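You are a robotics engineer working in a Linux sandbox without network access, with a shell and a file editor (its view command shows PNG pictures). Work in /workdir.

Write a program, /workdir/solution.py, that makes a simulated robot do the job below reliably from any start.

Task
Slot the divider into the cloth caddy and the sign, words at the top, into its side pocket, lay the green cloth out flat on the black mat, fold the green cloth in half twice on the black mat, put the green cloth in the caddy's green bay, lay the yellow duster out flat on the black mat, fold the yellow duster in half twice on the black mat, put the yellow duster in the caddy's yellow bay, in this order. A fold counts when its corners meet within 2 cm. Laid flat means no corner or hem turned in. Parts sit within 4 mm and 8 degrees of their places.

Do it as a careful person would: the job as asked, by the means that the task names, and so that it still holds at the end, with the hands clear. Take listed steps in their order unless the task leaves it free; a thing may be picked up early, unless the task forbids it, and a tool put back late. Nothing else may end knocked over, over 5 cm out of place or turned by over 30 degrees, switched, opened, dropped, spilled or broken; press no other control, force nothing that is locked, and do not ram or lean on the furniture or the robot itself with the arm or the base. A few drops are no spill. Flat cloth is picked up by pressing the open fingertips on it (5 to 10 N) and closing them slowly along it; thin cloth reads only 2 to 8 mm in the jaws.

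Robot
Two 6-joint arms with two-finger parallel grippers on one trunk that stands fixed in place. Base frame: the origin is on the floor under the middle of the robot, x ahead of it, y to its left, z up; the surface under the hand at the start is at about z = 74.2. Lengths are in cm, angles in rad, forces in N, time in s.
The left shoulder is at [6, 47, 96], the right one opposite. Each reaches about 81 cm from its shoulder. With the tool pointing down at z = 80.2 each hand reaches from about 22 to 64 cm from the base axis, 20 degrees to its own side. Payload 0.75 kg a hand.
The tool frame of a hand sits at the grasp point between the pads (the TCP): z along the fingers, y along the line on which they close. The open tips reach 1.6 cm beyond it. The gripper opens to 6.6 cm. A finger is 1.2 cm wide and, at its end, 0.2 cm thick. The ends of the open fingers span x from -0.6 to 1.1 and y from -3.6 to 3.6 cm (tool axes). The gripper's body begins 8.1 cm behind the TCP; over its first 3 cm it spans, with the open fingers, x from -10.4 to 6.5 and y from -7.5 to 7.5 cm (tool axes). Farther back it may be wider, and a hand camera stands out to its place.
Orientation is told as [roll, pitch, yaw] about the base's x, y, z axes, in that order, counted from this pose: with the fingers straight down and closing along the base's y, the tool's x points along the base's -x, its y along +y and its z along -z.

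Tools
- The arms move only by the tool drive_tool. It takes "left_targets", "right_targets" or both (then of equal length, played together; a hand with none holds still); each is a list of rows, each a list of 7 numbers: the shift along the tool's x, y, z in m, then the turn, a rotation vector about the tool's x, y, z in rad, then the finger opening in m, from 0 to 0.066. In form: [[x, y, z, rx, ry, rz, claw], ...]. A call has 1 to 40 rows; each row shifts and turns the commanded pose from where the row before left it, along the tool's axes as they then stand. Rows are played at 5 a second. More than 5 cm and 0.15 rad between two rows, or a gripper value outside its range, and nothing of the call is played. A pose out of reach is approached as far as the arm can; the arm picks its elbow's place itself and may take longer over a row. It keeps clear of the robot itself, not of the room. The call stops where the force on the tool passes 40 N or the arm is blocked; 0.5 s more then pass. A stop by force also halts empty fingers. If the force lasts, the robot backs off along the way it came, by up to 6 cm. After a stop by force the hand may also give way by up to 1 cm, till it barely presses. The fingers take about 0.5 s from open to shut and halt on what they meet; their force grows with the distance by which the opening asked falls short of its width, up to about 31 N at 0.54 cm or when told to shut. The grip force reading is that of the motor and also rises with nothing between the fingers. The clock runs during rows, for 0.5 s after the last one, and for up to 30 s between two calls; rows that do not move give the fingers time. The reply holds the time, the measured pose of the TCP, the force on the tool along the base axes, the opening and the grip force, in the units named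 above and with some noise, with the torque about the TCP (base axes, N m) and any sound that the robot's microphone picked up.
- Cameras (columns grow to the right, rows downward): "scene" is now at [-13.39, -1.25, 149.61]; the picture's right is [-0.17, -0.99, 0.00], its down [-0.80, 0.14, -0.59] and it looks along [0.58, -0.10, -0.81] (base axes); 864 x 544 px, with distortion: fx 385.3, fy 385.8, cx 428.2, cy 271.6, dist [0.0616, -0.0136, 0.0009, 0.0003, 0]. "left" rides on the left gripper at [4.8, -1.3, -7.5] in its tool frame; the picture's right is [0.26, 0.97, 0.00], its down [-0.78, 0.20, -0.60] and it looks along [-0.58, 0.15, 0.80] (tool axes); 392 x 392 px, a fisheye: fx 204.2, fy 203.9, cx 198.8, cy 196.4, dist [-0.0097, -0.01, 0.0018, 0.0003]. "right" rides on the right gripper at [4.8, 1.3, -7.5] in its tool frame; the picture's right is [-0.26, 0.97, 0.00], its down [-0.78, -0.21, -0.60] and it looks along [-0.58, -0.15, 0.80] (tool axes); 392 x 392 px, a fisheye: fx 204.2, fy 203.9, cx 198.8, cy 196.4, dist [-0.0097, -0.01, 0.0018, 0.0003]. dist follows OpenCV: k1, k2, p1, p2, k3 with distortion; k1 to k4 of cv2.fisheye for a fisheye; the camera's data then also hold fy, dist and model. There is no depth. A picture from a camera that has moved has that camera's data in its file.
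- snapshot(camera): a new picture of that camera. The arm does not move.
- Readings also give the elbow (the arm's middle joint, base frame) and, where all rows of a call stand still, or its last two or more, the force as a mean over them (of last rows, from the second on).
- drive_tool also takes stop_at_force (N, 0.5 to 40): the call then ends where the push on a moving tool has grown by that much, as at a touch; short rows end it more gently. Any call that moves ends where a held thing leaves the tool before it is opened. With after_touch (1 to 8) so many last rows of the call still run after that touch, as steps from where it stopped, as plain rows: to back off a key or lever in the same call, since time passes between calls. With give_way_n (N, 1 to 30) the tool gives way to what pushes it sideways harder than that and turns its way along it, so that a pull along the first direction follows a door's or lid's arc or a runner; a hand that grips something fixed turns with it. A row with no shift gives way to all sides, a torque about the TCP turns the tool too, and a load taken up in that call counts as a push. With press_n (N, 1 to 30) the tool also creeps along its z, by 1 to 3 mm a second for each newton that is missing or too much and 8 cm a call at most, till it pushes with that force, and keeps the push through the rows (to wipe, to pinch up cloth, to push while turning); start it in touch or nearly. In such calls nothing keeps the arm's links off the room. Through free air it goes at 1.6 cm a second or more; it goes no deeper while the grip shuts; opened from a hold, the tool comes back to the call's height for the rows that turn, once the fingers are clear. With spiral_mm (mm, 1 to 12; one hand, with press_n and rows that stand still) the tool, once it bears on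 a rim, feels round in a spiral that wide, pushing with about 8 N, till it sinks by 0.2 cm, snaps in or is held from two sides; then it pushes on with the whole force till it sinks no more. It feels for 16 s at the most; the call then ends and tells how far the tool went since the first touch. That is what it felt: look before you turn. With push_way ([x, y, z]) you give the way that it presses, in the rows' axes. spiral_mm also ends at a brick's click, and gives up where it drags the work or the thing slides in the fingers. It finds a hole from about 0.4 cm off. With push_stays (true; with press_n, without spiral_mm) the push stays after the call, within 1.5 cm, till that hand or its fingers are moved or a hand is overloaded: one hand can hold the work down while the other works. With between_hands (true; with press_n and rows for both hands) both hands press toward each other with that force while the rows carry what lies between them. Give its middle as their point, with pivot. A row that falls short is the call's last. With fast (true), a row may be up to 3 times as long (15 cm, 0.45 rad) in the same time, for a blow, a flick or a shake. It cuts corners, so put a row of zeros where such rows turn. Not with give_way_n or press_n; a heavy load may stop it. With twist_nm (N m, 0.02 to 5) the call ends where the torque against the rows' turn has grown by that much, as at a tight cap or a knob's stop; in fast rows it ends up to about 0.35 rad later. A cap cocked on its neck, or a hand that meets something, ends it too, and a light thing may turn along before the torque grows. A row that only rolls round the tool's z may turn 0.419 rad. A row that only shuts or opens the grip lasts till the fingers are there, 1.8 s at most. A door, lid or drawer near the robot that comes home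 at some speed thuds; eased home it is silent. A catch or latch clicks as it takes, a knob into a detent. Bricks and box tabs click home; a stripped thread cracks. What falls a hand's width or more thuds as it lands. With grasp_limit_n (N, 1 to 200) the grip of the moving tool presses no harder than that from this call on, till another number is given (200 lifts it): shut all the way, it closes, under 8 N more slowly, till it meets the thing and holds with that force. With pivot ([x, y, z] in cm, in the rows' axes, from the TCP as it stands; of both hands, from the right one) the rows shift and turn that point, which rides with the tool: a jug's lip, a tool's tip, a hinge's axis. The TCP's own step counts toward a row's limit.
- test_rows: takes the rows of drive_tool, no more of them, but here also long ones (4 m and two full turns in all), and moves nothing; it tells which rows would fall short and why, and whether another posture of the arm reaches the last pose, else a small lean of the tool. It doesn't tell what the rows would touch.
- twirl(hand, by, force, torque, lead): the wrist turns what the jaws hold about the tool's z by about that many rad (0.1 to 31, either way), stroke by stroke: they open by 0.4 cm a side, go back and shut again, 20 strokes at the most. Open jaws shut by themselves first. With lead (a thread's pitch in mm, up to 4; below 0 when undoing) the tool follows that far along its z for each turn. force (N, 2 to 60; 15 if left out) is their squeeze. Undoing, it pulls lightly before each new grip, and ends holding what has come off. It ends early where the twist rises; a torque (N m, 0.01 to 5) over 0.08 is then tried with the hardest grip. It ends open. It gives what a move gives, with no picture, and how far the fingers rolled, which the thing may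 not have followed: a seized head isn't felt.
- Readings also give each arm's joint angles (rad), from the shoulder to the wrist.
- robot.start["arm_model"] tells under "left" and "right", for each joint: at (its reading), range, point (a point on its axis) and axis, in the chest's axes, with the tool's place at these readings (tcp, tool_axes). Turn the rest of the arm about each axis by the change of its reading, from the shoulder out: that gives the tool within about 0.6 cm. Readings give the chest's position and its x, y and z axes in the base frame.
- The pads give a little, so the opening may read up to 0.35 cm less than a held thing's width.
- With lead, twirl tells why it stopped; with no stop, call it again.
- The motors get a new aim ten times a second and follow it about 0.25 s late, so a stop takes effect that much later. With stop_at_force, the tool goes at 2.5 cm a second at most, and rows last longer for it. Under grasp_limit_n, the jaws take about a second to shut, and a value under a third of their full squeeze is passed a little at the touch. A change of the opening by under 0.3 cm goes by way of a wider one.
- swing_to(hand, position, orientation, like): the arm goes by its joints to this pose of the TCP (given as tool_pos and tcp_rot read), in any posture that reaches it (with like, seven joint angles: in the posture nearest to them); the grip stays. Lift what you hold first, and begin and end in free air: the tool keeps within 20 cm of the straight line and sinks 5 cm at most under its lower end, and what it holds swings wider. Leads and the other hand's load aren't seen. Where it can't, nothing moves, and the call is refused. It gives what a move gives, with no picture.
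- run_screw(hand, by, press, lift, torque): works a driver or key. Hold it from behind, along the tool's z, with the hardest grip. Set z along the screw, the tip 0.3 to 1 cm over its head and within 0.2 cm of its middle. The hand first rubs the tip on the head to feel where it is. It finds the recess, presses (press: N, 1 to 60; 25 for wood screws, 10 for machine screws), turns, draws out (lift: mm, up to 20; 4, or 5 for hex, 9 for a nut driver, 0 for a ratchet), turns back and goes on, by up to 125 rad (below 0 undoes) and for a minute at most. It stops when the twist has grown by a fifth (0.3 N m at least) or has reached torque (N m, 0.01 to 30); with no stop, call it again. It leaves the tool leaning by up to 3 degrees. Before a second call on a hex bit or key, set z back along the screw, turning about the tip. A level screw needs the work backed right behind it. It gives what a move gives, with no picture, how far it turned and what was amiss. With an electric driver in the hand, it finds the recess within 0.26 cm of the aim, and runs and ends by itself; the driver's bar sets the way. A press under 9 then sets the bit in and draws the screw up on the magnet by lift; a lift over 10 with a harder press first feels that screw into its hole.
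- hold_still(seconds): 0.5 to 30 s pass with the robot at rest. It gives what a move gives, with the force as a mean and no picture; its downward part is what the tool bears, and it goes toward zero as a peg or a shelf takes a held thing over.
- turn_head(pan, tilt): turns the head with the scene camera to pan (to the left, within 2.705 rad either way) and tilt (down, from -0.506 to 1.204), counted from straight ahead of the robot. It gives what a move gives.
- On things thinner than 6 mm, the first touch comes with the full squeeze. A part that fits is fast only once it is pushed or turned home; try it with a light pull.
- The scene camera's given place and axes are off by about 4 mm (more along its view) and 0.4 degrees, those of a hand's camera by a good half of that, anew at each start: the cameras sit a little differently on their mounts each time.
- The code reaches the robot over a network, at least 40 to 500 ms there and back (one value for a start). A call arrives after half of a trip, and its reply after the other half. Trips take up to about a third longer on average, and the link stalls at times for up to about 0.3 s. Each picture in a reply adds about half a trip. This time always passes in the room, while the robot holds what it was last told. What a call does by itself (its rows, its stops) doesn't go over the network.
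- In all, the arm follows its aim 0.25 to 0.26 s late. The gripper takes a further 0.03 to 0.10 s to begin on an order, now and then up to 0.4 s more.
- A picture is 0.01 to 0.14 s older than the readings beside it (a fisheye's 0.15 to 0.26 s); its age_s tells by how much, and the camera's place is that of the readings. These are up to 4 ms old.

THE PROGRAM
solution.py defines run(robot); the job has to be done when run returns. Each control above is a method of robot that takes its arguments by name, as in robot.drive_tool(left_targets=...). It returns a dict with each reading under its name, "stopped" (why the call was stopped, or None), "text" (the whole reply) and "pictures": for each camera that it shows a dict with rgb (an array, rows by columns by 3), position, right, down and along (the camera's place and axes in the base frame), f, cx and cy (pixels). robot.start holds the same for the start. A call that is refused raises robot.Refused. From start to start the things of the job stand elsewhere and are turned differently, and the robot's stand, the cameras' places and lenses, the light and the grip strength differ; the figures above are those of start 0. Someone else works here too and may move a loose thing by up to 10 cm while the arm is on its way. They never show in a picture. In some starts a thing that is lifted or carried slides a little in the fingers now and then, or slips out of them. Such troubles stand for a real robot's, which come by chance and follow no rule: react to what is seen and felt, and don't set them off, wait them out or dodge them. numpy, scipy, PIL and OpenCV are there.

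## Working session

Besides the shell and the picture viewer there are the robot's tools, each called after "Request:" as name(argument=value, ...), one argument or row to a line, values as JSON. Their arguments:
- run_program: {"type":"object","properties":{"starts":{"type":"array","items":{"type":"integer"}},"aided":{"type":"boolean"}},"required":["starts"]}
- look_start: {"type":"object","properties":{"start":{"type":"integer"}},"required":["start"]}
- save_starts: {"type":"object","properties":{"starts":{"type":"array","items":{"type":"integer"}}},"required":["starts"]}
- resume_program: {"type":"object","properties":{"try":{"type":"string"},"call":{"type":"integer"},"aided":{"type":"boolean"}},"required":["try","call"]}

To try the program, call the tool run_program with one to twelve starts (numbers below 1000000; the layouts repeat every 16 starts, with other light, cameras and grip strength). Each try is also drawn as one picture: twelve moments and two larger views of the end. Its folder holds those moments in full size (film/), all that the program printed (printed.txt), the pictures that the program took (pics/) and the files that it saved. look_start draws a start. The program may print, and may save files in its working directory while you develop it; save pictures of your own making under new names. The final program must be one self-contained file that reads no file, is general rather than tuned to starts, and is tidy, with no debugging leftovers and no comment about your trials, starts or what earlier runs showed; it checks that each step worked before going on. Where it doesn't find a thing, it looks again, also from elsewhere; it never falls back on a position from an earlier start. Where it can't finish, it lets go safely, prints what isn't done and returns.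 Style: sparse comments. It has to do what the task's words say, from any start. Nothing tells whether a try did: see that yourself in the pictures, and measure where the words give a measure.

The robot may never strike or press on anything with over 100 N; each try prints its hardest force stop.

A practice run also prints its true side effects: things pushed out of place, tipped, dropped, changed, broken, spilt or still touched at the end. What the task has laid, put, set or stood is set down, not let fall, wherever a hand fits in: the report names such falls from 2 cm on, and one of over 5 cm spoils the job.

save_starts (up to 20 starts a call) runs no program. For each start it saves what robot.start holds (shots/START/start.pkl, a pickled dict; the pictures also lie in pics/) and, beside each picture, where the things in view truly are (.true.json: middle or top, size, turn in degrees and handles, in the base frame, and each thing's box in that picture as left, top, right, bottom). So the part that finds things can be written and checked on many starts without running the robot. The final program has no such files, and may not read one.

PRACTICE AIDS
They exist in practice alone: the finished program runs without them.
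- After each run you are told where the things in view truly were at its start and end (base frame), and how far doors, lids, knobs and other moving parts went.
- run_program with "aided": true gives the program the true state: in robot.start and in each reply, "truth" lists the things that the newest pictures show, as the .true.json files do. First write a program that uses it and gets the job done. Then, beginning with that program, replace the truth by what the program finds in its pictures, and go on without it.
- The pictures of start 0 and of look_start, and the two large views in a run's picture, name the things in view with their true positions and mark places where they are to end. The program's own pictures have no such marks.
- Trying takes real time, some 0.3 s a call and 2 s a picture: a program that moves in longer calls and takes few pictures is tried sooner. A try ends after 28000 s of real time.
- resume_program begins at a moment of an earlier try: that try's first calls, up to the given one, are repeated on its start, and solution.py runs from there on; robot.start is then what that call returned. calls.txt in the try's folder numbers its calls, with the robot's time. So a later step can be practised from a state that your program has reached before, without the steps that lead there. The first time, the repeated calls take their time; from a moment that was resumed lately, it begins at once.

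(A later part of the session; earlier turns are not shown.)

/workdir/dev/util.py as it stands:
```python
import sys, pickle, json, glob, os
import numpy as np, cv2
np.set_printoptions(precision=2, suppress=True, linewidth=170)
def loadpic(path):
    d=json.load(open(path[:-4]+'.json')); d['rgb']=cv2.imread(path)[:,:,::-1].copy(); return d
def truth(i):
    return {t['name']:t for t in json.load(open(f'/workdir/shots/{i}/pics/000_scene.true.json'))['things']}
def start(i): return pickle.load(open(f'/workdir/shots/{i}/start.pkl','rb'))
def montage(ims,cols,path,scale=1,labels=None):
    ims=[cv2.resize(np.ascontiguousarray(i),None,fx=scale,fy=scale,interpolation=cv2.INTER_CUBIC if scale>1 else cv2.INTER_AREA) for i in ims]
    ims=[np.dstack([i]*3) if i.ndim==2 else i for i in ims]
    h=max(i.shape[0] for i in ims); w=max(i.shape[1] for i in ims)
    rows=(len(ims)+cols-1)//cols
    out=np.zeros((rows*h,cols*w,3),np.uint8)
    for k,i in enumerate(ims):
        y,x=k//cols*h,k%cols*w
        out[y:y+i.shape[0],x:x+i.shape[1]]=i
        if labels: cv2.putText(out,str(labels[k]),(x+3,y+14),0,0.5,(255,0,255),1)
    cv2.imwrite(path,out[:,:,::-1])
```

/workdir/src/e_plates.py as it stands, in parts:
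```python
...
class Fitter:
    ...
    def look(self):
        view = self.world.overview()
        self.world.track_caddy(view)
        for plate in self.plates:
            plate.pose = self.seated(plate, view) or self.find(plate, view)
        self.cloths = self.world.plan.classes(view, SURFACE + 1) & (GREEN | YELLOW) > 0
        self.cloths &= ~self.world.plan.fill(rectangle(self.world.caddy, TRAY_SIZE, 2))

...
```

```bash
cd /workdir; cat src/h_spread.py src/i_fold.py
```

```text
class Spreader:
    """Opens a cloth out: what trails when it is drawn over the mat is always one of its corners or hems."""

    def __init__(self, hands, colour, side):
        self.hands, self.world, self.rig = hands, hands.world, hands.rig
        self.colour, self.side = colour, side
        mat = self.world.mat.pos
        self.near = mat[0] - MAT_SIZE[0] / 2 + 1.5
        spare = (MAT_SIZE[1] - side) / 2 - 1.5
        self.middle = mat[1] + np.clip(-mat[1], -spare, spare)

    def look(self):
        self.hands.stand_by()
        outline = self.hands.outline(self.colour)
        DBG_look(self,outline)
        return outline

    def square(self, outline):
        """The four corners, anticlockwise from the near right one, if the cloth lies flat."""
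        corners = sorted(outline.corners, key=lambda c: -c.quality)[:4]
        if len(corners) < 4 or corners[3].quality < 0.2 or outline.area < 0.93 * self.side ** 2:
            return None
        corners.sort(key=lambda c: angle_of(c.xy - outline.centre))
        for a, b in zip(corners, corners[1:] + corners[:1]):
            if abs(norm(a.xy - b.xy) - self.side + 0.3) > 1.3 or self.bulge(outline, a, b) > 1.3:
                return None
        return corners

    @staticmethod
    def bulge(outline, a, b):
        return np.abs((outline.between(a, b) - a.xy) @ left_of(unit(b.xy - a.xy))).max()

    def hems(self, outline):
        """Pairs of corners that seem to be the ends of one hem, the likeliest first."""
        found = []
        for a, b in product(outline.corners, repeat=2):
            length = norm(a.xy - b.xy) / self.side
            if 0.72 < length < 1.07 and len(outline.between(a, b)) * outline.plan.step < 1.25 * length * self.side:
                trailing = left_of(unit(b.xy - a.xy))[0]
                score = a.quality + b.quality + 0.3 * trailing - 3 * max(0.97 - length, 0) - 0.15 * self.bulge(outline, a, b)
                if trailing > -0.5 or not self.hands.held:
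                    found.append((score, a, b))
        return sorted(found, key=lambda f: -f[0])

    def hem_pinches(self, outline, a, b):
        hands, rig = self.hands, self.rig
        held, hands.held = hands.held, {}
        left, right = (a, b) if a.xy[1] > b.xy[1] else (b, a)
        pair = hands.together(hands.at_corner(rig.left, outline, left, left is a), hands.at_corner(rig.right, outline, right, right is a))
        hands.held = held
        return pair

    def tip_pinch(self, arm, outline, depth, partner=None):
        """A pinch at the corner that lies farthest by the measure depth."""
        farthest = max(depth(c.xy) for c in outline.corners)
        found = []
        for corner in outline.corners:
            # seen from the head, raised folds look like corners on the far side
            hidden = max(-corner.inward @ unit(corner.xy), 0) * (outline.area < 0.4 * self.side ** 2 and partner is None)
            cost = 0.4 * (farthest - depth(corner.xy)) - corner.sharpness + hidden + self.rng.uniform(0, 0.2)
            for ahead in (True, False) if cost < 2 else ():
                for pinch in self.hands.at_corner(arm, outline, corner, ahead)[:1]:
                    towards = 0 if partner is None else pinch.along @ unit(partner - pinch.rim)
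                    found.append((cost + 0.6 * pinch.cost - 0.5 * towards, pinch))
        return min(found, key=lambda f: f[0])[1] if found else None

    rng = np.random.default_rng(0)

    def trail(self, arm):
        """One hand lets the cloth hang free and draws it out along the table."""
        here, x = arm.goal, self.near + 5.5
        first = max(self.world.mat.pos[1] - 12, -12)
        top = self.side * 1.41
        tips = [at(here.tip + 0.15 * (np.array([x, first, 0]) - here.tip), SURFACE + 16),
                at(here.tip + 0.5 * (np.array([x, first, 0]) - here.tip), SURFACE + top - 5)]
        tips += [np.array([x, first + y, SURFACE + z]) for y, z in ((0, top), (14, top - 14), (28, 12), (38, 4), (44, 2))]
        path = [arm.reaching(tips[0], here.facing)] + [arm.reaching(tip, min(arm.bearing(tip), -0.9), 0.15) for tip in tips[1:]]
        self.rig.move({arm: path[:3]}, 20, rest=4)
        DBG_hang(self)
        self.rig.move({arm: path[3:]}, 20)
        return self.hands.still_held()

    def pair(self, middle, span, angle=np.pi / 2, facings=(-np.pi / 2, np.pi / 2), leans=(0.15, 0.15)):
        reach = at(heading(angle), 0.0) * span / 2
        extra = max(24 - span, 0) * 0.045
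        return [arm.reaching(middle + arm.side * reach, facing, lean + extra, grip=0.0)
                for arm, facing, lean in zip(self.rig.arms, facings, leans)]

    def go(self, pairs, speed, **options):
        return self.rig.move(dict(zip(self.rig.arms, zip(*pairs))), speed, **options)

    def span(self):
        return norm(self.rig.left.pose.tip - self.rig.right.pose.tip)

    def spread(self):
        """Both hands let the cloth hang free, pull it taut and draw it onto the mat."""
        rig, hands = self.rig, self.hands
        a, b = rig.left.goal.tip, rig.right.goal.tip
        span, angle = norm(a - b) - 0.3, angle_of(a - b)
        hang = np.array([self.near - 2.5, self.middle, SURFACE + self.side + 3])
        facings = np.array([arm.goal.facing for arm in rig.arms])
        # each hand turns its edge of the cloth towards the other hand
        turns = np.array([wrap(-arm.side * np.pi / 2 - angle_of(hands.held[arm].along)) for arm in rig.arms])
        for k, arm in enumerate(rig.arms):
            end = wrap(facings[k] + turns[k] - arm.bearing(hang))
            turns[k] = end - wrap(facings[k] - arm.bearing(arm.goal.pos)) + arm.bearing(hang) - arm.bearing(arm.goal.pos)
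        ends = facings + turns
        leans = [0.15 * np.cos(e + arm.side * np.pi / 2) for arm, e in zip(rig.arms, ends)]
        start = (a + b) / 2
        pairs = [self.pair(at(start + (hang - start) * share, start[2] + (hang[2] - start[2]) * rise), span,
                           angle + (np.pi / 2 - angle) * share, facings + turns * share, leans)
                 for share, rise in ((0.08, 0.25), (0.3, 0.55), (0.55, 0.8), (0.8, 0.95), (1, 1))]
        self.go(pairs, 20)
        while hands.still_held() and span < 1.41 * self.side - 2:
            span += 2.0
            self.go([self.pair(hang, span, facings=ends, leans=leans)], 8, rest=1)
            P('   span',span,self.span(),rig.left.force,rig.right.force)
            if span - self.span() > 0.8:
                break
        DBG_hang(self)
        if len(hands.held) < 2:
            return None
        span = self.span() - 0.7
        drop = np.interp(span, [self.side - 2, 1.41 * self.side - 5], [self.side - BITE, 0.71 * self.side])
        end, middle = self.near + min(drop + 2, self.side - BITE), self.middle
        while hands.room(self.pair(np.array([end, middle, SURFACE + 1]), span, facings=ends, leans=leans)[1] @ rig.right.body(4.5)) < 1.2:
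            middle += 0.5
        way = [(hang[0], drop + 2), (hang[0] + 0.33 * drop, 0.65 * drop), (hang[0] + 0.68 * drop, 0.32 * drop), (end - 4, 3.5), (end, 1.2)]
        pairs = [self.pair(np.array([x, middle, SURFACE + z]), span, facings=ends, leans=leans) for x, z in way]
        self.go(pairs[:1], 12, rest=2)
        self.go(pairs[1:], (24, 24, 20, 10))
        return span if hands.still_held() else None

    def lay_flat(self):
        hands, rig = self.hands, self.rig
        for _ in range(12):
            outline = self.look()
            held = list(hands.held)
            if not held and self.square(outline):
                return outline
            pinches = None
            if outline.area > 0.5 * self.side ** 2 and len(held) != 1:
                for score, a, b in self.hems(outline)[:2]:
                    P('   hem',round(score,2),a.xy,b.xy)
                    pinches = pinches or (self.hem_pinches(outline, a, b) if score > 0.3 else None)
            if pinches:
                hands.let_go(*held)
                if hands.take(pinches, outline, self.colour):
                    self.spread()
                hands.let_go(*hands.held)
                continue
            if len(held) == 2:
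                hands.let_go(held[0])
                keeper, depth = held[1], lambda xy: -xy[0]
            elif held:
                keeper, depth = held[0], lambda xy: norm(xy - held[0].goal.tip[:2])
            if held:
                pinch = self.tip_pinch(rig.other(keeper), outline, depth, keeper.goal.tip[:2])
                if pinch is None:
                    hands.let_go(keeper)
                elif hands.take([pinch], outline, self.colour) and self.spread() is None:
                    hands.let_go(*hands.held)
            else:
                pinch = self.tip_pinch(rig.left, outline, lambda xy: 0.0)
                if pinch and hands.take([pinch], outline, self.colour):
                    self.trail(rig.left)
        raise Trouble("not flat")


class Folder:
    """Folds a flat cloth towards the robot, then across, and lays it in its bay."""

    def __init__(self, spreader):
        self.spreader, self.hands, self.world, self.rig = spreader, spreader.hands, spreader.world, spreader.rig
        self.colour, self.side = spreader.colour, spreader.side

    def targets(self, expected):
        """The outline while the cloth is held, and its corners near the expected places."""
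        outline = self.hands.outline(self.colour)
        corners = [outline and outline.corner_near(xy, 4.0) for xy in expected]
        P('   targets',expected,[c and c.xy for c in corners])
        return outline, corners if all(corners) else None

    def arc(self, arm, end, facing, height):
        """The way of a held hem over the cloth, ending above end."""
        here = arm.goal
        forward = unit(end - here.tip[:2])
        cant = -0.45 * np.sign(forward @ left_of(heading(facing)))
        turning = wrap(facing - here.facing)
        return [arm.reaching(at(here.tip[:2] + (end - here.tip[:2]) * share, SURFACE + z), here.facing + turning * share, 0.1,
                             cant * tilt, grip=0.0, slack=1.0)
                for share, z, tilt in ((0.25, 0.85 * height, 0.2), (0.55, height, 0.6), (0.8, 0.75 * height, 0.9), (0.97, 3.5, 1))]

    def lay_down(self, ends, height):
        rig = self.rig
        poses = {arm: tips_at(at(end, SURFACE + height), arm.goal.axes, 0.0) for arm, end in ends.items()}
        rig.move(poses, 6, rest=1)
        rig.settle(*poses, within=0.12, rounds=3, weights=(1, 1, 0.5))
        P('   laid',[(a.pose.tip-p.tip,a.width) for a,p in poses.items()])
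        self.release(poses)

    def release(self, poses, opening=3.0):
        """Opens the hands without lowering a fingertip and draws them back along the fingers."""
        paths = {}
        for arm, pose in poses.items():
            opened = pose.raised(0.15 + abs(pose.axes[2, 1]) * opening / 2, opening)
            paths[arm] = [opened, opened.shifted(-3 * pose.axes[:, 2]), opened.shifted(-4 * pose.axes[:, 2] + 2.5 * UP, opening + 1.5)]
        self.rig.move(paths, 8, grip_speed=4)
        self.hands.held.clear()

    def fold_towards(self, outline, corners):
        hands, rig = self.hands, self.rig
        near_right, far_right, far_left, near_left = corners
        pinches = self.spreader.hem_pinches(outline, far_right, far_left)
        if not pinches or not hands.take(pinches, outline, self.colour):
            return False
        drag = -2.0 * pinches[0].inward
        outline, targets = self.targets([near_left.xy + drag, near_right.xy + drag])
        if not targets:
            return False
        across = unit(targets[0].xy - targets[1].xy)
        forward, ends, paths = left_of(across), {}, {}
        for pinch, source, target in zip(pinches, (far_left, far_right), targets):
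            arm, hem = pinch.arm, unit(far_left.xy - far_right.xy)
            spot = pinch.spot - source.xy
            ends[arm] = target.xy + across * (spot @ hem) - forward * (spot @ left_of(hem))
            paths[arm] = self.arc(arm, ends[arm], wrap(angle_of(across) + angle_of(hem) - pinch.pose.facing), 8.5)
        rig.move(paths, 12, rest=1)
        if not hands.still_held():
            return False
        for arm, target in zip(rig.arms, targets):
            shift = hands.locate(arm, outline, self.colour, target.xy)
            ends[arm] = ends[arm] + (0 if shift is None else shift)
        self.lay_down(ends, 1.1)
        for a in rig.arms: DBG_hand(self,a,'f1'+a.name)
        return True

    def box(self, outline):
        """The corners nearest to those of the outline's bounding box, anticlockwise from the near right one."""
        points = cv2.boxPoints(cv2.minAreaRect(outline.points.astype(np.float32)))
        corners = [outline.corner_near(p, 4.0) for p in sorted(points, key=lambda p: angle_of(p - outline.centre))]
        return corners if all(corners) else None

    def fold_across(self, outline):
        hands, rig = self.hands, self.rig
        corners = self.box(outline)
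        if not corners:
            return False
        for arm in sorted(rig.arms, key=lambda a: -a.side * outline.centre[1]):
            source, target = ([c.xy for c in pair] for pair in (corners[:2], corners[:1:-1])[::-int(arm.side)])
            hem = unit(source[1] - source[0])
            pinches = hands.pinches(arm, outline, source[0], hem, -arm.side * left_of(hem), (X.off,), (0,), X.bite, X.bite + 1.8, 0.5)
            if pinches:
                break
        else:
            return False
        pinch = pinches[0]
        if not hands.take([pinch], outline, self.colour):
            return False
        spot = pinch.spot - source[0]
        pull = 0.0
        while pull < 6 and not arm.reaches(tips_at(at(target[0] + X.off * hem - (4 + pull) * pinch.inward, SURFACE + 3), hand_axes(0, 0.1, 0.2 * arm.side)), slack=1):
            pull += 1.0
        if pull:
            rig.move({arm: arm.goal.shifted(at(-pull * pinch.inward, 0.0))}, 6)
        outline, targets = self.targets([xy - (1.2 + pull) * pinch.inward for xy in target])
        if not targets:
            return False
        edge = unit(targets[1].xy - targets[0].xy)
        forward = -arm.side * left_of(edge)
        end = targets[0].xy + edge * (spot @ hem) - forward * (spot @ pinch.inward)
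        P('   pull',pull,'end',end,spot)
        rig.move({arm: self.arc(arm, end, wrap(angle_of(edge) + angle_of(hem) - pinch.pose.facing), X.h)}, 12, rest=1)
        if not hands.still_held():
            return False
        view = self.world.close_up(arm, learn=False)
        DBG_aim(view,end,outline,0*end); P('   own',view.fitted,view.tool.twist_to(arm.pose)[:3])
        self.lay_down({arm: end + view.tool.twist_to(arm.pose)[:2]}, 1.6)
        DBG_hand(self,arm,'f2'+arm.name)
        return -int(arm.side)

    def stow(self, outline, side):
        """side is 1 if the loose corners lie on the left."""
        hands, rig, arm = self.hands, self.rig, self.rig.right
        corners = self.box(outline)
        if not corners:
            return False
        a, b = [corners[3].xy, corners[0].xy][::side]
        hem = unit(b - a)
        pinches = hands.pinches(arm, outline, a, hem, side * left_of(hem), (X.soff,), (0,), X.sbite, X.sbite + 1.8, X.step)
        if not pinches or not hands.take(pinches[:1], outline, self.colour):
            return False
        pinch, here = pinches[0], arm.goal
        bay = self.world.caddy @ Pose([BAY_OFFSET[self.colour], 0, TRAY_FLOOR])
        facing = wrap(pinch.pose.facing + bay.yaw - np.pi / 2 - angle_of(pinch.inward))
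        length = self.side / 2 - X.sbite - 0.1
        aside = side * (norm(b - a) / 2 - X.soff)
        lift = [arm.reaching(here.tip + at(pinch.inward * d, z), here.facing, 0.1, grip=0.0) for d, z in ((3, 6), (7, 12), (8, 18))]
        way = [arm.reaching(bay @ [aside, y - self.side / 4 - 0.6, z], facing, 0.1, grip=0.0)
               for y, z in ((1.0, 21), (0.5, length + 2.5), (0.4 * length, 0.85 * length), (0.8 * length, 0.5 * length), (length, 1.6))]
        rig.move({arm: lift + way[:1]}, 12, rest=3)
        DBG_state(self,'hang')
        if not hands.still_held():
            return False
        rig.move({arm: way[1:]}, 8, rest=1)
        DBG_hand(self,arm,'in')
        self.release({arm: arm.goal})
        DBG_hand(self,arm,'stow')
        return True
```

```bash
cd /workdir; ls runs | tail -12; ls runs/025_start47 | head -100 | tr '\n' ' '; cat dev/m.py; cat dev/r.sh; cat dev/s.sh; cat dev/x2.py; cat dev/p_e.py; python - <<'E'
import json
t=json.load(open('shots/1/pics/000_scene.true.json')) if __import__('os').path.exists('shots/1/pics/000_scene.true.json') else None
print([x for x in (t if isinstance(t,list) else t.get('things',t)) if 'cloth' in str(x)[:40]][:2] if t else None)
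E
```

```text
024_start47
024_start48
025_start34
025_start35
025_start36
025_start37
025_start39
025_start40
025_start42
025_start45
025_start47
025_start48
calls.txt ck109.pkl ck119.pkl ck134.pkl ck153.pkl ck170.pkl ck187.pkl ck209.pkl ck228.pkl ck246.pkl ck257.pkl ck272.pkl ck292.pkl ck309.pkl ck328.pkl ck346.pkl d039_01_held.png d042_02_held.png d052_03_held.png d066_04_held.png d069_05_held.png d075_06_held.png d078_07_held.png d083_08_held.png d086_09_held.png d092_10_held.png d095_11_held.png d103_12_held.png d109_13_look.png d111_14_aim.png d119_15_look.png d121_16_aim.png d134_17_look.png d138_18_aim.png d139_19_aim.png d153_20_look.png d155_21_aim.png d156_22_aim.png d170_23_look.png d172_24_aim.png d173_25_aim.png d187_26_look.png d189_27_aim.png d190_28_aim.png d199_29_aim.png d200_30_aim.png d206_31_f1left.png d207_32_f1right.png d209_33_look.png d211_34_aim.png d220_35_aim.png d226_36_f2left.png d228_37_look.png d230_38_aim.png d238_39_hang.png d240_40_in.png d242_41_stow.png d244_42_end.png d246_43_look.png d248_44_aim.png d257_45_look.png d259_46_aim.png d272_47_look.png d276_48_aim.png d277_49_aim.png d292_50_look.png d294_51_aim.png d295_52_aim.png d309_53_look.png d311_54_aim.png d312_55_aim.png d320_56_aim.png d321_57_aim.png d325_58_f1left.png d326_59_f1right.png d328_60_look.png d330_61_aim.png d339_62_aim.png d344_63_f2left.png d346_64_look.png d348_65_aim.png d356_66_hang.png d358_67_in.png d360_68_stow.png d362_69_end.png film film.png h206_f1left.pkl h207_f1right.pkl h226_f2left.pkl h240_in.pkl h242_stow.pkl h325_f1left.pkl h326_f1right.pkl h344_f2left.pkl h358_in.pkl h360_stow.pkl log.txt pics printed.txt exec(open('/workdir/dev/util.py').read())
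# usage: m.py run pattern [cols] [scale] [first] [last]
run,pat=sys.argv[1],sys.argv[2]
cols=int(sys.argv[3]) if len(sys.argv)>3 else 4; scale=float(sys.argv[4]) if len(sys.argv)>4 else 1
fs=sorted(sum([glob.glob(f'/workdir/runs/{r}/{p}') for r in run.split(',') for p in pat.split(',')],[]))
if len(sys.argv)>5: fs=fs[int(sys.argv[5]):int(sys.argv[6]) if len(sys.argv)>6 else None]
ims=[]
for f in fs:
    im=cv2.imread(f)[:,:,::-1]
    if im.shape[1]==864: im=im[20:412,200:592]
    ims.append(im)
montage(ims,cols,'/workdir/v/a.png',scale,[(f.split('/')[3][9:]+' ' if ',' in run or '*' in run else '')+os.path.basename(f)[:-4] for f in fs]); print(len(fs))
cd /workdir; N=${1:-$(ls runs | tail -1 | cut -c1-3)}
for r in runs/${N}_*; do echo "== ${r#runs/} seat-tries $(grep -c SEAT $r/log.txt) looks $(grep -c ^LOOK $r/log.txt) alerts $(grep -c '^   !' $r/log.txt)"; grep "^M \|Error\|Trouble:" $r/log.txt | sed 's/^M //; s/  */ /g; s/\[ /[/g; s/ \]/]/g' | cut -c1-170; done
cd /workdir; date; R=$(ls runs | tail -1); grep -v '^     \[' runs/$R/log.txt | cut -c1-200; python dev/m.py $R 'd*.png' ${1:-6} ${2:-0.8}
def zs(sp,tag=''):
    v=sp.world.overview(); c=my_corners(sp.world,sp.colour)
    P('  ',tag,'n',ROBOT[0].n,'w',[a.width for a in sp.rig.arms],np.round(c-[0,0,74.2],1).tolist(),T(sp.colour)['lies_open'])
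def shot(sp,arm,tag):
    v=sp.world.view(arm.name); save(tag,v.rgb[20:300,56:336])
def press_close(sp,arm,g0,g1,n,force,pic=None):
    grips=np.r_[[g0]*2,np.linspace(g0,g1,n+1)[1:],g1]
    sp.rig.press({arm:[arm.aim.shifted(arm.aim.axes[:,0]*0.012*(k%2),g) for k,g in enumerate(grips)]},force)
    P('     close',g1,'w',arm.width,'tip',arm.pose.tip-[0,0,74.2],'F',arm.force)
    if pic: shot(sp,arm,pic)
def try_pinch(sp,arm,rim,inward,bite,opening,cant,force,tag,steps=3,lift=6):
    rig=sp.rig; h=sp.hands
    yaws=[angle_of(left_of(inward)),angle_of(-left_of(inward))]
    yaw=min(yaws,key=lambda y:abs(wrap(y-arm.bearing(rim))))
    sg=np.sign(inward@left_of(heading(yaw)))
    pose=tips_at(at(rim+(bite-opening/2*np.cos(cant))*inward,SURFACE+opening/2*np.sin(cant)),hand_axes(yaw,0.1,cant*sg),opening)
    P(tag,'bite',bite,'open',opening,'cant',cant,'F',force,'slack',arm.slack(pose),'tip',pose.tip)
    h.hover({arm:pose.raised(5)})
    rig.move({arm:pose.raised(1.6)},10,rest=1); rig.settle(arm,within=0.15,rounds=2,weights=(1,1,.4))
    rig.move({arm:pose.raised(-0.2)},4); shot(sp,arm,tag+'0')
    gs=np.linspace(opening,0,steps+1)
    for k in range(steps): press_close(sp,arm,gs[k],gs[k+1],int(np.ceil(9/steps)),force,tag+str(k+1))
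    rig.move({arm:arm.pose.shifted(at(inward*lift*.3,lift),0.0)},8,rest=2); shot(sp,arm,tag+'up'); zs(sp,tag)
    return pose
def put_back(sp,arm,pose,inward):
    rig=sp.rig
    rig.move({arm:[pose.shifted(at(inward*1.0,1.0),0.0),pose.shifted(at(-inward*0.5,0.8),0.0)]},8)
    rig.move({arm:[arm.goal.raised(.2,4.5),arm.goal.raised(6,4.5)]},10,grip_speed=5)
def spread_of(sp):
    c=my_corners(sp.world,sp.colour); return round(max(norm(a-b) for a in c for b in c),2),round(max(norm((a-b)[:2]) for a in c for b in c),2)
def lay(sp,arm,start,f,length,tag,cant=0.5,end_h=1.5):
    rig=sp.rig; yaw=arm.goal.facing; sg=-np.sign(f@left_of(heading(yaw)))
    way=[arm.reaching(at(start+f*d,SURFACE+z),yaw,0.1,sg*cant*t,0.0) for d,z,t in ((0,length+5,0),(0,length+1.5,0.2),(0.45*length,0.8*length,0.6),(0.85*length,0.45*length,0.9),(length+1.5,end_h+1,1),(length+2.5,end_h,1))]
    rig.move({arm:way[:1]},10,rest=4); shot(sp,arm,tag+'hang'); zs(sp,'hang'); shot(sp,rig.other(arm),tag+'side')
    rig.move({arm:way[1:]},8,rest=1); shot(sp,arm,tag+'laid'); zs(sp,'laid')
    rig.move({arm:[arm.goal.shifted(at(f*0.8,0.6),3.5),arm.goal.shifted(at(f*2,6),5.0)]},6,grip_speed=4); shot(sp,arm,tag+'free'); zs(sp,'free'); P('   spread',spread_of(sp))
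X=dict(off=5.5,bite=4.2,h=11.5,soff=4.5,sbite=4.0,step=1.6)
@guarded
def run(robot):
    sp=restore(); f=Folder(sp); h=sp.hands
    side=f.fold_across(sp.look())
    f.stow(sp.look(),side); h.rig.park(); DBG_state(sp,'end')
[{'name': 'green cloth', 'centre': [37.0, 18.4, 77.0], 'corners': [[29.9, 11.3, 74.8], [38.0, 7.1, 74.7], [42.8, 25.4, 74.6], [40.1, 28.1, 79.7]], 'top_z': 83.1, 'own_corners': [[42.8, 25.4, 74.6], [33.9, 20.5, 74.3], [29.9, 11.3, 74.8], [40.1, 28.1, 79.7]], 'lies_open': 0.2, 'box': [276, 247, 386, 314]}, {'name': 'cloth caddy', 'centre': [48.0, -37.0, 76.0], 'size': [20.6, 37.6, 4.0], 'yaw': -90.0, 'tilt': 0, 'foot_top_z': [74.0, 78.0], 'box': [525, 164, 659, 312]}]
```

```bash
cd /workdir; bash dev/r.sh 025
```

```text
== 025_start34 seat-tries 2 looks 4 alerts 0
g flat 141 t256 open 0.99 sides [26.7 26.6 27.7 26.9] zmax 0.9 box [28. 28.3] at [-2.8 -3.1]
fold1 failed
== 025_start35 seat-tries 4 looks 20 alerts 1
g flat 180 t285 open 1.00 sides [27.1 26.5 27.6 27.1] zmax 1.5 box [28.3 29.3] at [-4.9 -2.]
g f1 202 t313 top-bottom [1.6 -0.7 0.8] [1.7 -0.2 1.] worst 2.0 box [15.9 28.8] at [-16.7 -1.2]
g f2 221 t343 xy 2.6 3d 3.2 [1.6 -0.4 1.] [0.9 1.3 2.] [2.5 -0.7 2.1] box [14.8 17.8] at [-18.3 -5.2]
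g stow 237 t373 xy 5.3 3d 5.5 [-0.2 -3.7 1.1] [0.4 -0.4 1.3] [-0.6 -5.3 1.7] box None at [-7.2 1.8]
<run_path>.Trouble: not flat
== 025_start36 seat-tries 0 looks 0 alerts 1
<run_path>.Trouble: the divider is not in its place
== 025_start37 seat-tries 2 looks 12 alerts 1
<run_path>.Trouble: not flat
== 025_start39 seat-tries 2 looks 18 alerts 0
g flat 119 t214 open 1.00 sides [27. 26.9 27.9 26.6] zmax 1.2 box [28.2 28.5] at [-4.1 3.]
g f1 140 t245 top-bottom [1.2 -0.7 0.9] [1.8 -0.3 1.] worst 2.1 box [15.9 28.9] at [-15.1 2.5]
g f2 158 t276 xy 2.8 3d 3.0 [1.2 -0.8 1.] [2.4 1. 1.7] [0.6 -1.1 2.7] box [15. 17.] at [-16. 8.4]
g stow 173 t307 xy 3.9 3d 3.9 [-0.7 -1.7 1.9] [-1.3 0.2 2.4] [1. -2.9 2.4] box None at [6.8 4.2]
<run_path>.Trouble: not flat
== 025_start40 seat-tries 4 looks 20 alerts 1
g flat 182 t335 open 0.99 sides [27. 26.2 27.7 27.3] zmax 1.3 box [28.2 28.9] at [-3.9 0.6]
g f1 204 t367 top-bottom [0.9 -0.1 1.] [1. 0.3 0.9] worst 1.4 box [15.1 28.7] at [-15.4 -0.4]
g f2 223 t397 xy 1.7 3d 1.9 [1.1 0.2 0.9] [0.7 -1.5 1.2] [-0.1 -0.3 1.9] box [15. 16.6] at [-17.2 -5.]
g stow 239 t428 xy 5.2 3d 5.6 [2.2 0.8 1.8] [1. 1.2 2.4] [4.1 3.2 3.2] box None at [-6.6 5.6]
<run_path>.Trouble: not flat
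== 025_start42 seat-tries 2 looks 5 alerts 2
AttributeError: 'NoneType' object has no attribute 'corners'
== 025_start45 seat-tries 2 looks 5 alerts 0
g flat 139 t280 open 1.00 sides [27.8 26. 26.7 27.2] zmax 1.9 box [28.2 28.4] at [-4.9 -3.8]
fold1 failed
== 025_start47 seat-tries 5 looks 15 alerts 2
g flat 187 t329 open 1.00 sides [27.4 26.7 26.5 27.9] zmax 1.6 box [28.3 28.6] at [-5.1 -2.3]
g f1 209 t357 top-bottom [2.2 -0.1 0.6] [2.1 0.3 0.8] worst 2.3 box [16.1 28.9] at [-17.5 -1.]
g f2 228 t385 xy 3.0 3d 3.6 [2. 0.1 1.] [0.7 1.8 2.2] [2.7 -0.4 2.4] box [14.8 16.9] at [-19. -5.7]
g stow 244 t413 xy 4.8 3d 4.9 [-1.9 -4.4 2.7] [-0.8 -2.6 2.8] [-0.3 -2.5 3.9] box None at [-6.7 6.]
y flat 309 t532 open 1.00 sides [27.2 27. 27. 27.3] zmax 0.1 box [27.7 28.] at [-4.3 -3.2]
y f1 328 t556 top-bottom [1.2 -0.5 1.4] [1.9 0.3 1.6] worst 2.5 box [14.4 27.9] at [-16.4 -4.]
y f2 346 t581 xy 3.4 3d 3.7 [0.2 2.6 0.6] [1.4 0.5 1.6] [0. 3.4 1.6] box [14.5 15.5] at [-17.8 -9.7]
y stow 362 t609 xy 8.7 3d 8.7 [-8.3 0.5 3.5] [0.4 0.1 3.8] [-7.6 -0.8 6.2] box None at [-9.3 3.7]
== 025_start48 seat-tries 2 looks 19 alerts 1
g flat 157 t250 open 0.98 sides [27.6 26.8 26.9 26.5] zmax 1.7 box [28.1 29.] at [-4.4 2.2]
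g f1 179 t276 top-bottom [1.1 -0.1 1.5] [1. 0.6 1.1] worst 1.9 box [15. 28.5] at [-16.2 1.2]
g f2 199 t306 xy 2.2 3d 2.6 [0.9 -0.1 1.5] [2. 0.6 1.8] [1.1 -1.4 2.2] box [14.6 17.7] at [-17.4 6.5]
g stow 214 t333 xy 2.5 3d 3.7 [0.7 -2.4 1.7] [0.1 -1.2 1.8] [-1.2 -1.5 3.7] box None at [6.2 5.1]
<run_path>.Trouble: not flat
```

```bash
cd /workdir; python dev/m.py 025_start47 'd2[0-4]*.png,d3[2-6]*.png' 7 0.85; cat runs/025_start47/printed.txt | head -40; tail -5 runs/025_start47/calls.txt
```

```text
29
358 604.3 s snapshot
359 606.7 s drive_tool
360 606.8 s snapshot
361 609.8 s drive_tool
362 609.8 s snapshot
```

View /workdir/v/a.png

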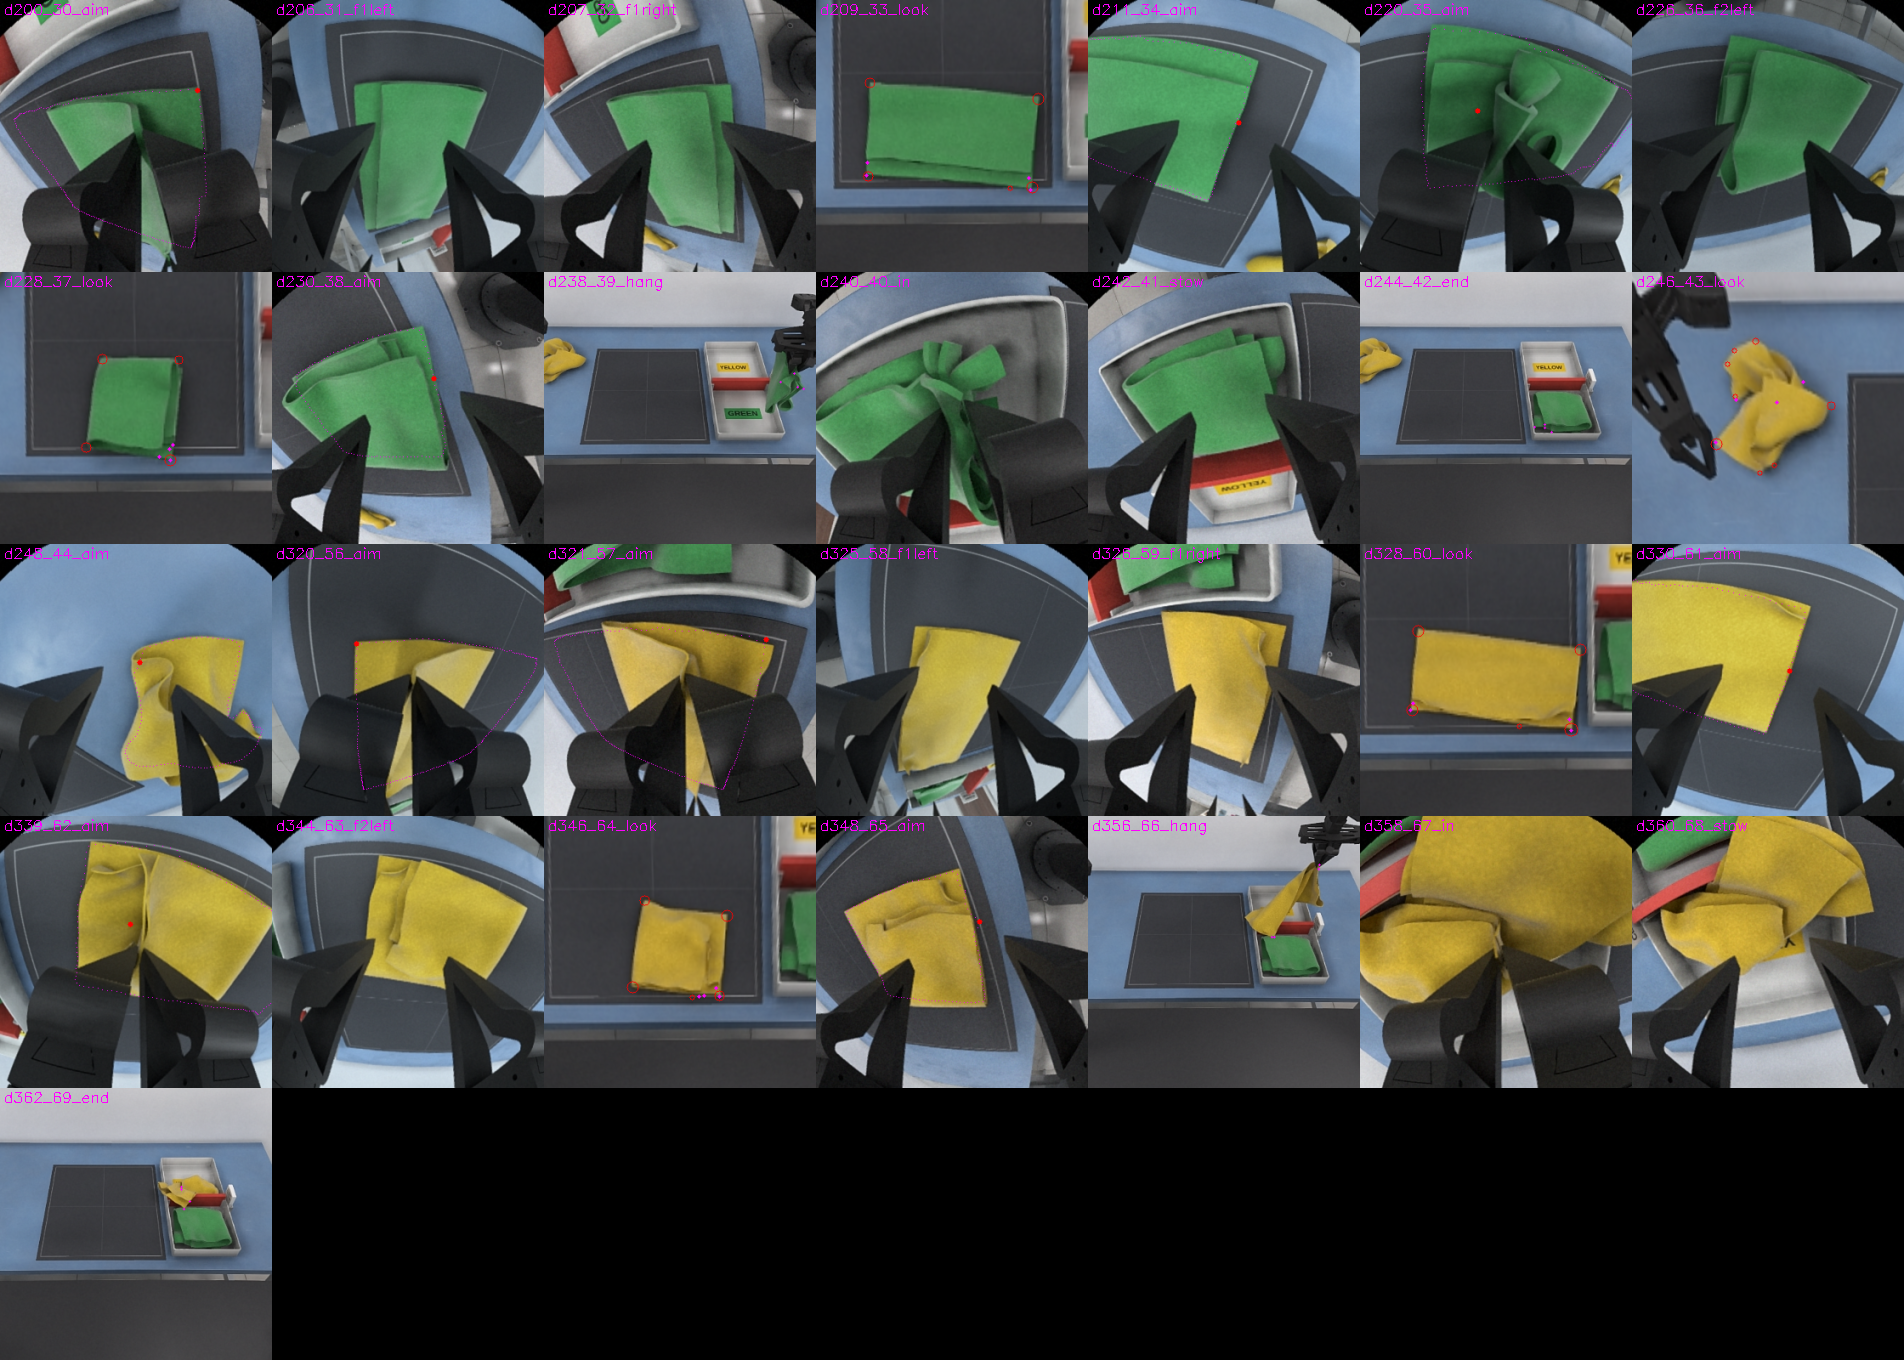

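```bash
cd /workdir; python - <<'E'
exec(open('/workdir/dev/util.py').read())
fs=[]
for s in (39,40,48):
    f=sorted(glob.glob(f'runs/025_start{s}/d*look.png')); fs+=f[-11:-4]
montage([cv2.imread(f)[:,:,::-1] for f in fs],7,'v/a.png',0.85,[f[14:21] for f in fs])
E
grep -A1 ^LOOK runs/025_start39/log.txt | tail -33 | grep ^LOOK | head -8| cut -c1-220
```

```text
LOOK 185 t 336.9 wall 556 held ['left'] area 0.36 (0.36, [[40.0, 2.6, 74.5], [32.2, 21.5, 74.1], [30.4, 29.4, 74.7], [40.3, 14.9, 75.5]])
LOOK 198 t 361.9 wall 611 held ['left', 'right'] area 0.4 (0.39, [[52.8, -18.2, 74.7], [41.2, 4.8, 74.8], [46.9, 9.1, 74.4], [42.7, -5.8, 74.3]])
LOOK 213 t 392.1 wall 672 held ['right', 'left'] area 0.74 (0.71, [[55.3, -12.3, 74.4], [39.0, -13.3, 75.4], [28.0, 9.7, 74.4], [53.7, 8.6, 77.2]])
LOOK 232 t 424.2 wall 712 held [] area 0.79 (0.8, [[55.2, -12.4, 74.3], [38.0, -12.7, 75.6], [29.3, 12.4, 74.3], [56.7, 10.7, 74.7]])
LOOK 250 t 463.0 wall 765 held [] area 0.96 (0.97, [[30.3, -19.1, 74.3], [54.7, -16.3, 75.0], [56.3, 9.6, 74.3], [29.0, 7.3, 75.2]])
LOOK 267 t 508.5 wall 827 held [] area 0.93 (0.91, [[32.2, -18.0, 75.6], [33.3, 7.9, 74.3], [57.6, 8.9, 75.8], [54.4, -17.0, 76.4]])
LOOK 285 t 540.4 wall 872 held [] area 0.98 (0.98, [[57.0, -16.4, 74.3], [56.1, 10.4, 75.3], [31.1, 12.0, 74.3], [30.2, -15.3, 74.7]])
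LOOK 303 t 580.0 wall 931 held [] area 0.96 (0.95, [[35.7, -21.3, 75.3], [31.3, 5.4, 74.3], [55.6, 9.3, 75.6], [60.6, -16.4, 75.2]])
```

View /workdir/v/a.png

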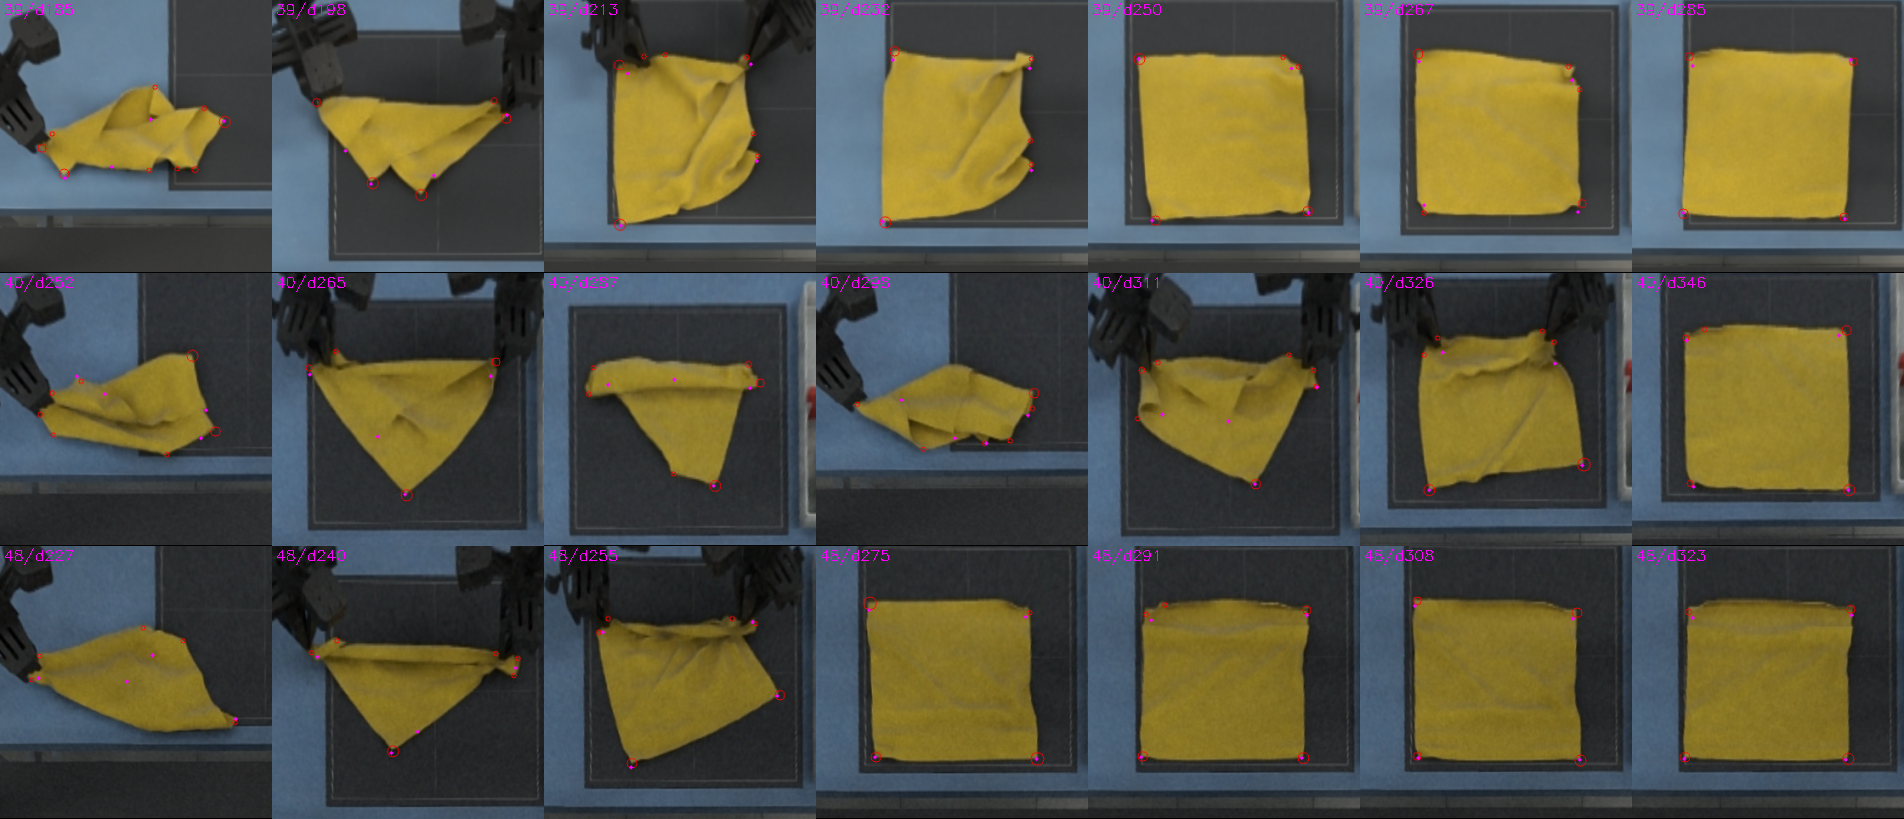

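```bash
cd /workdir; for s in 39 48 47; do echo == $s; grep "^LOOK\|pinched\|^M" runs/025_start$s/log.txt | awk '/^M g stow/{f=1} f' | sed 's/ held.*area/ area/; s/(.*//; s/ at .*//; s/wall [0-9]*//' | tr '\n' ' ' | sed 's/  */ /g; s/LOOK/\nLOOK/g' | cut -c1-100; done
```

```text
== 39
M g stow 173 t307 xy 3.9 3d 3.9 [-0.7 -1.7 1.9] [-1.3 0.2 2.4] [ 1. -2.9 2.4] box None 
LOOK 175 t 311.8 area 0.3 pinched left 0.26 
LOOK 185 t 336.9 area 0.36 pinched right 0.26 
LOOK 198 t 361.9 area 0.4 pinched left 0.26 
LOOK 213 t 392.1 area 0.74 pinched left 0.26 pinched right 0.0 
LOOK 232 t 424.2 area 0.79 pinched left 0.19 pinched right 0.26 
LOOK 250 t 463.0 area 0.96 pinched left 0.22 pinched right 0.26 
LOOK 267 t 508.5 area 0.93 pinched left 0.26 pinched right 0.19 
LOOK 285 t 540.4 area 0.98 pinched left 0.22 pinched right 0.26 
LOOK 303 t 580.0 area 0.96 pinched left 0.22 pinched right 0.19 
LOOK 321 t 611.4 area 0.96 pinched left 0.26 pinched right 0.32 
LOOK 337 t 641.1 area 0.89 pinched left 0.22 pinched right 0.8 
LOOK 355 t 683.0 area 0.96 pinched left 0.19 pinched right 0.61 
== 48
M g stow 214 t333 xy 2.5 3d 3.7 [ 0.7 -2.4 1.7] [ 0.1 -1.2 1.8] [-1.2 -1.5 3.7] box None 
LOOK 216 t 335.9 area 0.3 pinched left 0.26 
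LOOK 227 t 358.7 area 0.48 pinched right 0.54 
LOOK 240 t 380.4 area 0.44 pinched left 0.22 
LOOK 255 t 405.4 area 0.67 pinched left 0.19 pinched right 0.32 
LOOK 275 t 447.4 area 0.94 pinched left 0.22 pinched right 0.22 
LOOK 291 t 484.5 area 0.93 pinched left 0.19 pinched right 0.22 
LOOK 308 t 521.7 area 0.94 pinched left 0.22 pinched right 0.22 
LOOK 323 t 545.9 area 0.94 pinched left 0.22 pinched right 0.22 
LOOK 340 t 583.4 area 0.93 pinched left 0.29 pinched right 0.29 
LOOK 357 t 624.4 area 0.93 pinched left 0.26 pinched right 0.22 
LOOK 373 t 660.1 area 0.94 pinched left 0.22 pinched right 0.19 
LOOK 391 t 692.8 area 0.93 pinched left 0.22 pinched right 0.22 
== 47
M g stow 244 t413 xy 4.8 3d 4.9 [-1.9 -4.4 2.7] [-0.8 -2.6 2.8] [-0.3 -2.5 3.9] box None 
LOOK 246 t 417.5 area 0.3 pinched left 0.63 
LOOK 257 t 444.2 area 0.38 pinched right 0.23 
LOOK 272 t 467.7 area 0.6 pinched left 0.34 pinched right 0.53 
LOOK 292 t 504.8 area 0.95 pinched left 0.84 pinched right 0.25 
LOOK 309 t 532.8 area 0.97 M y flat 309 t532 open 1.00 sides [27.2 27. 27. 27.3] zmax 0.1 box [27.7 
LOOK 328 t 556.4 area 0.49 M y f1 328 t556 top-bottom [ 1.2 -0.5 1.4] [1.9 0.3 1.6] worst 2.5 box [1
LOOK 346 t 581.7 area 0.27 M y f2 346 t581 xy 3.4 3d 3.7 [0.2 2.6 0.6] [1.4 0.5 1.6] [0. 3.4 1.6] bo
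```

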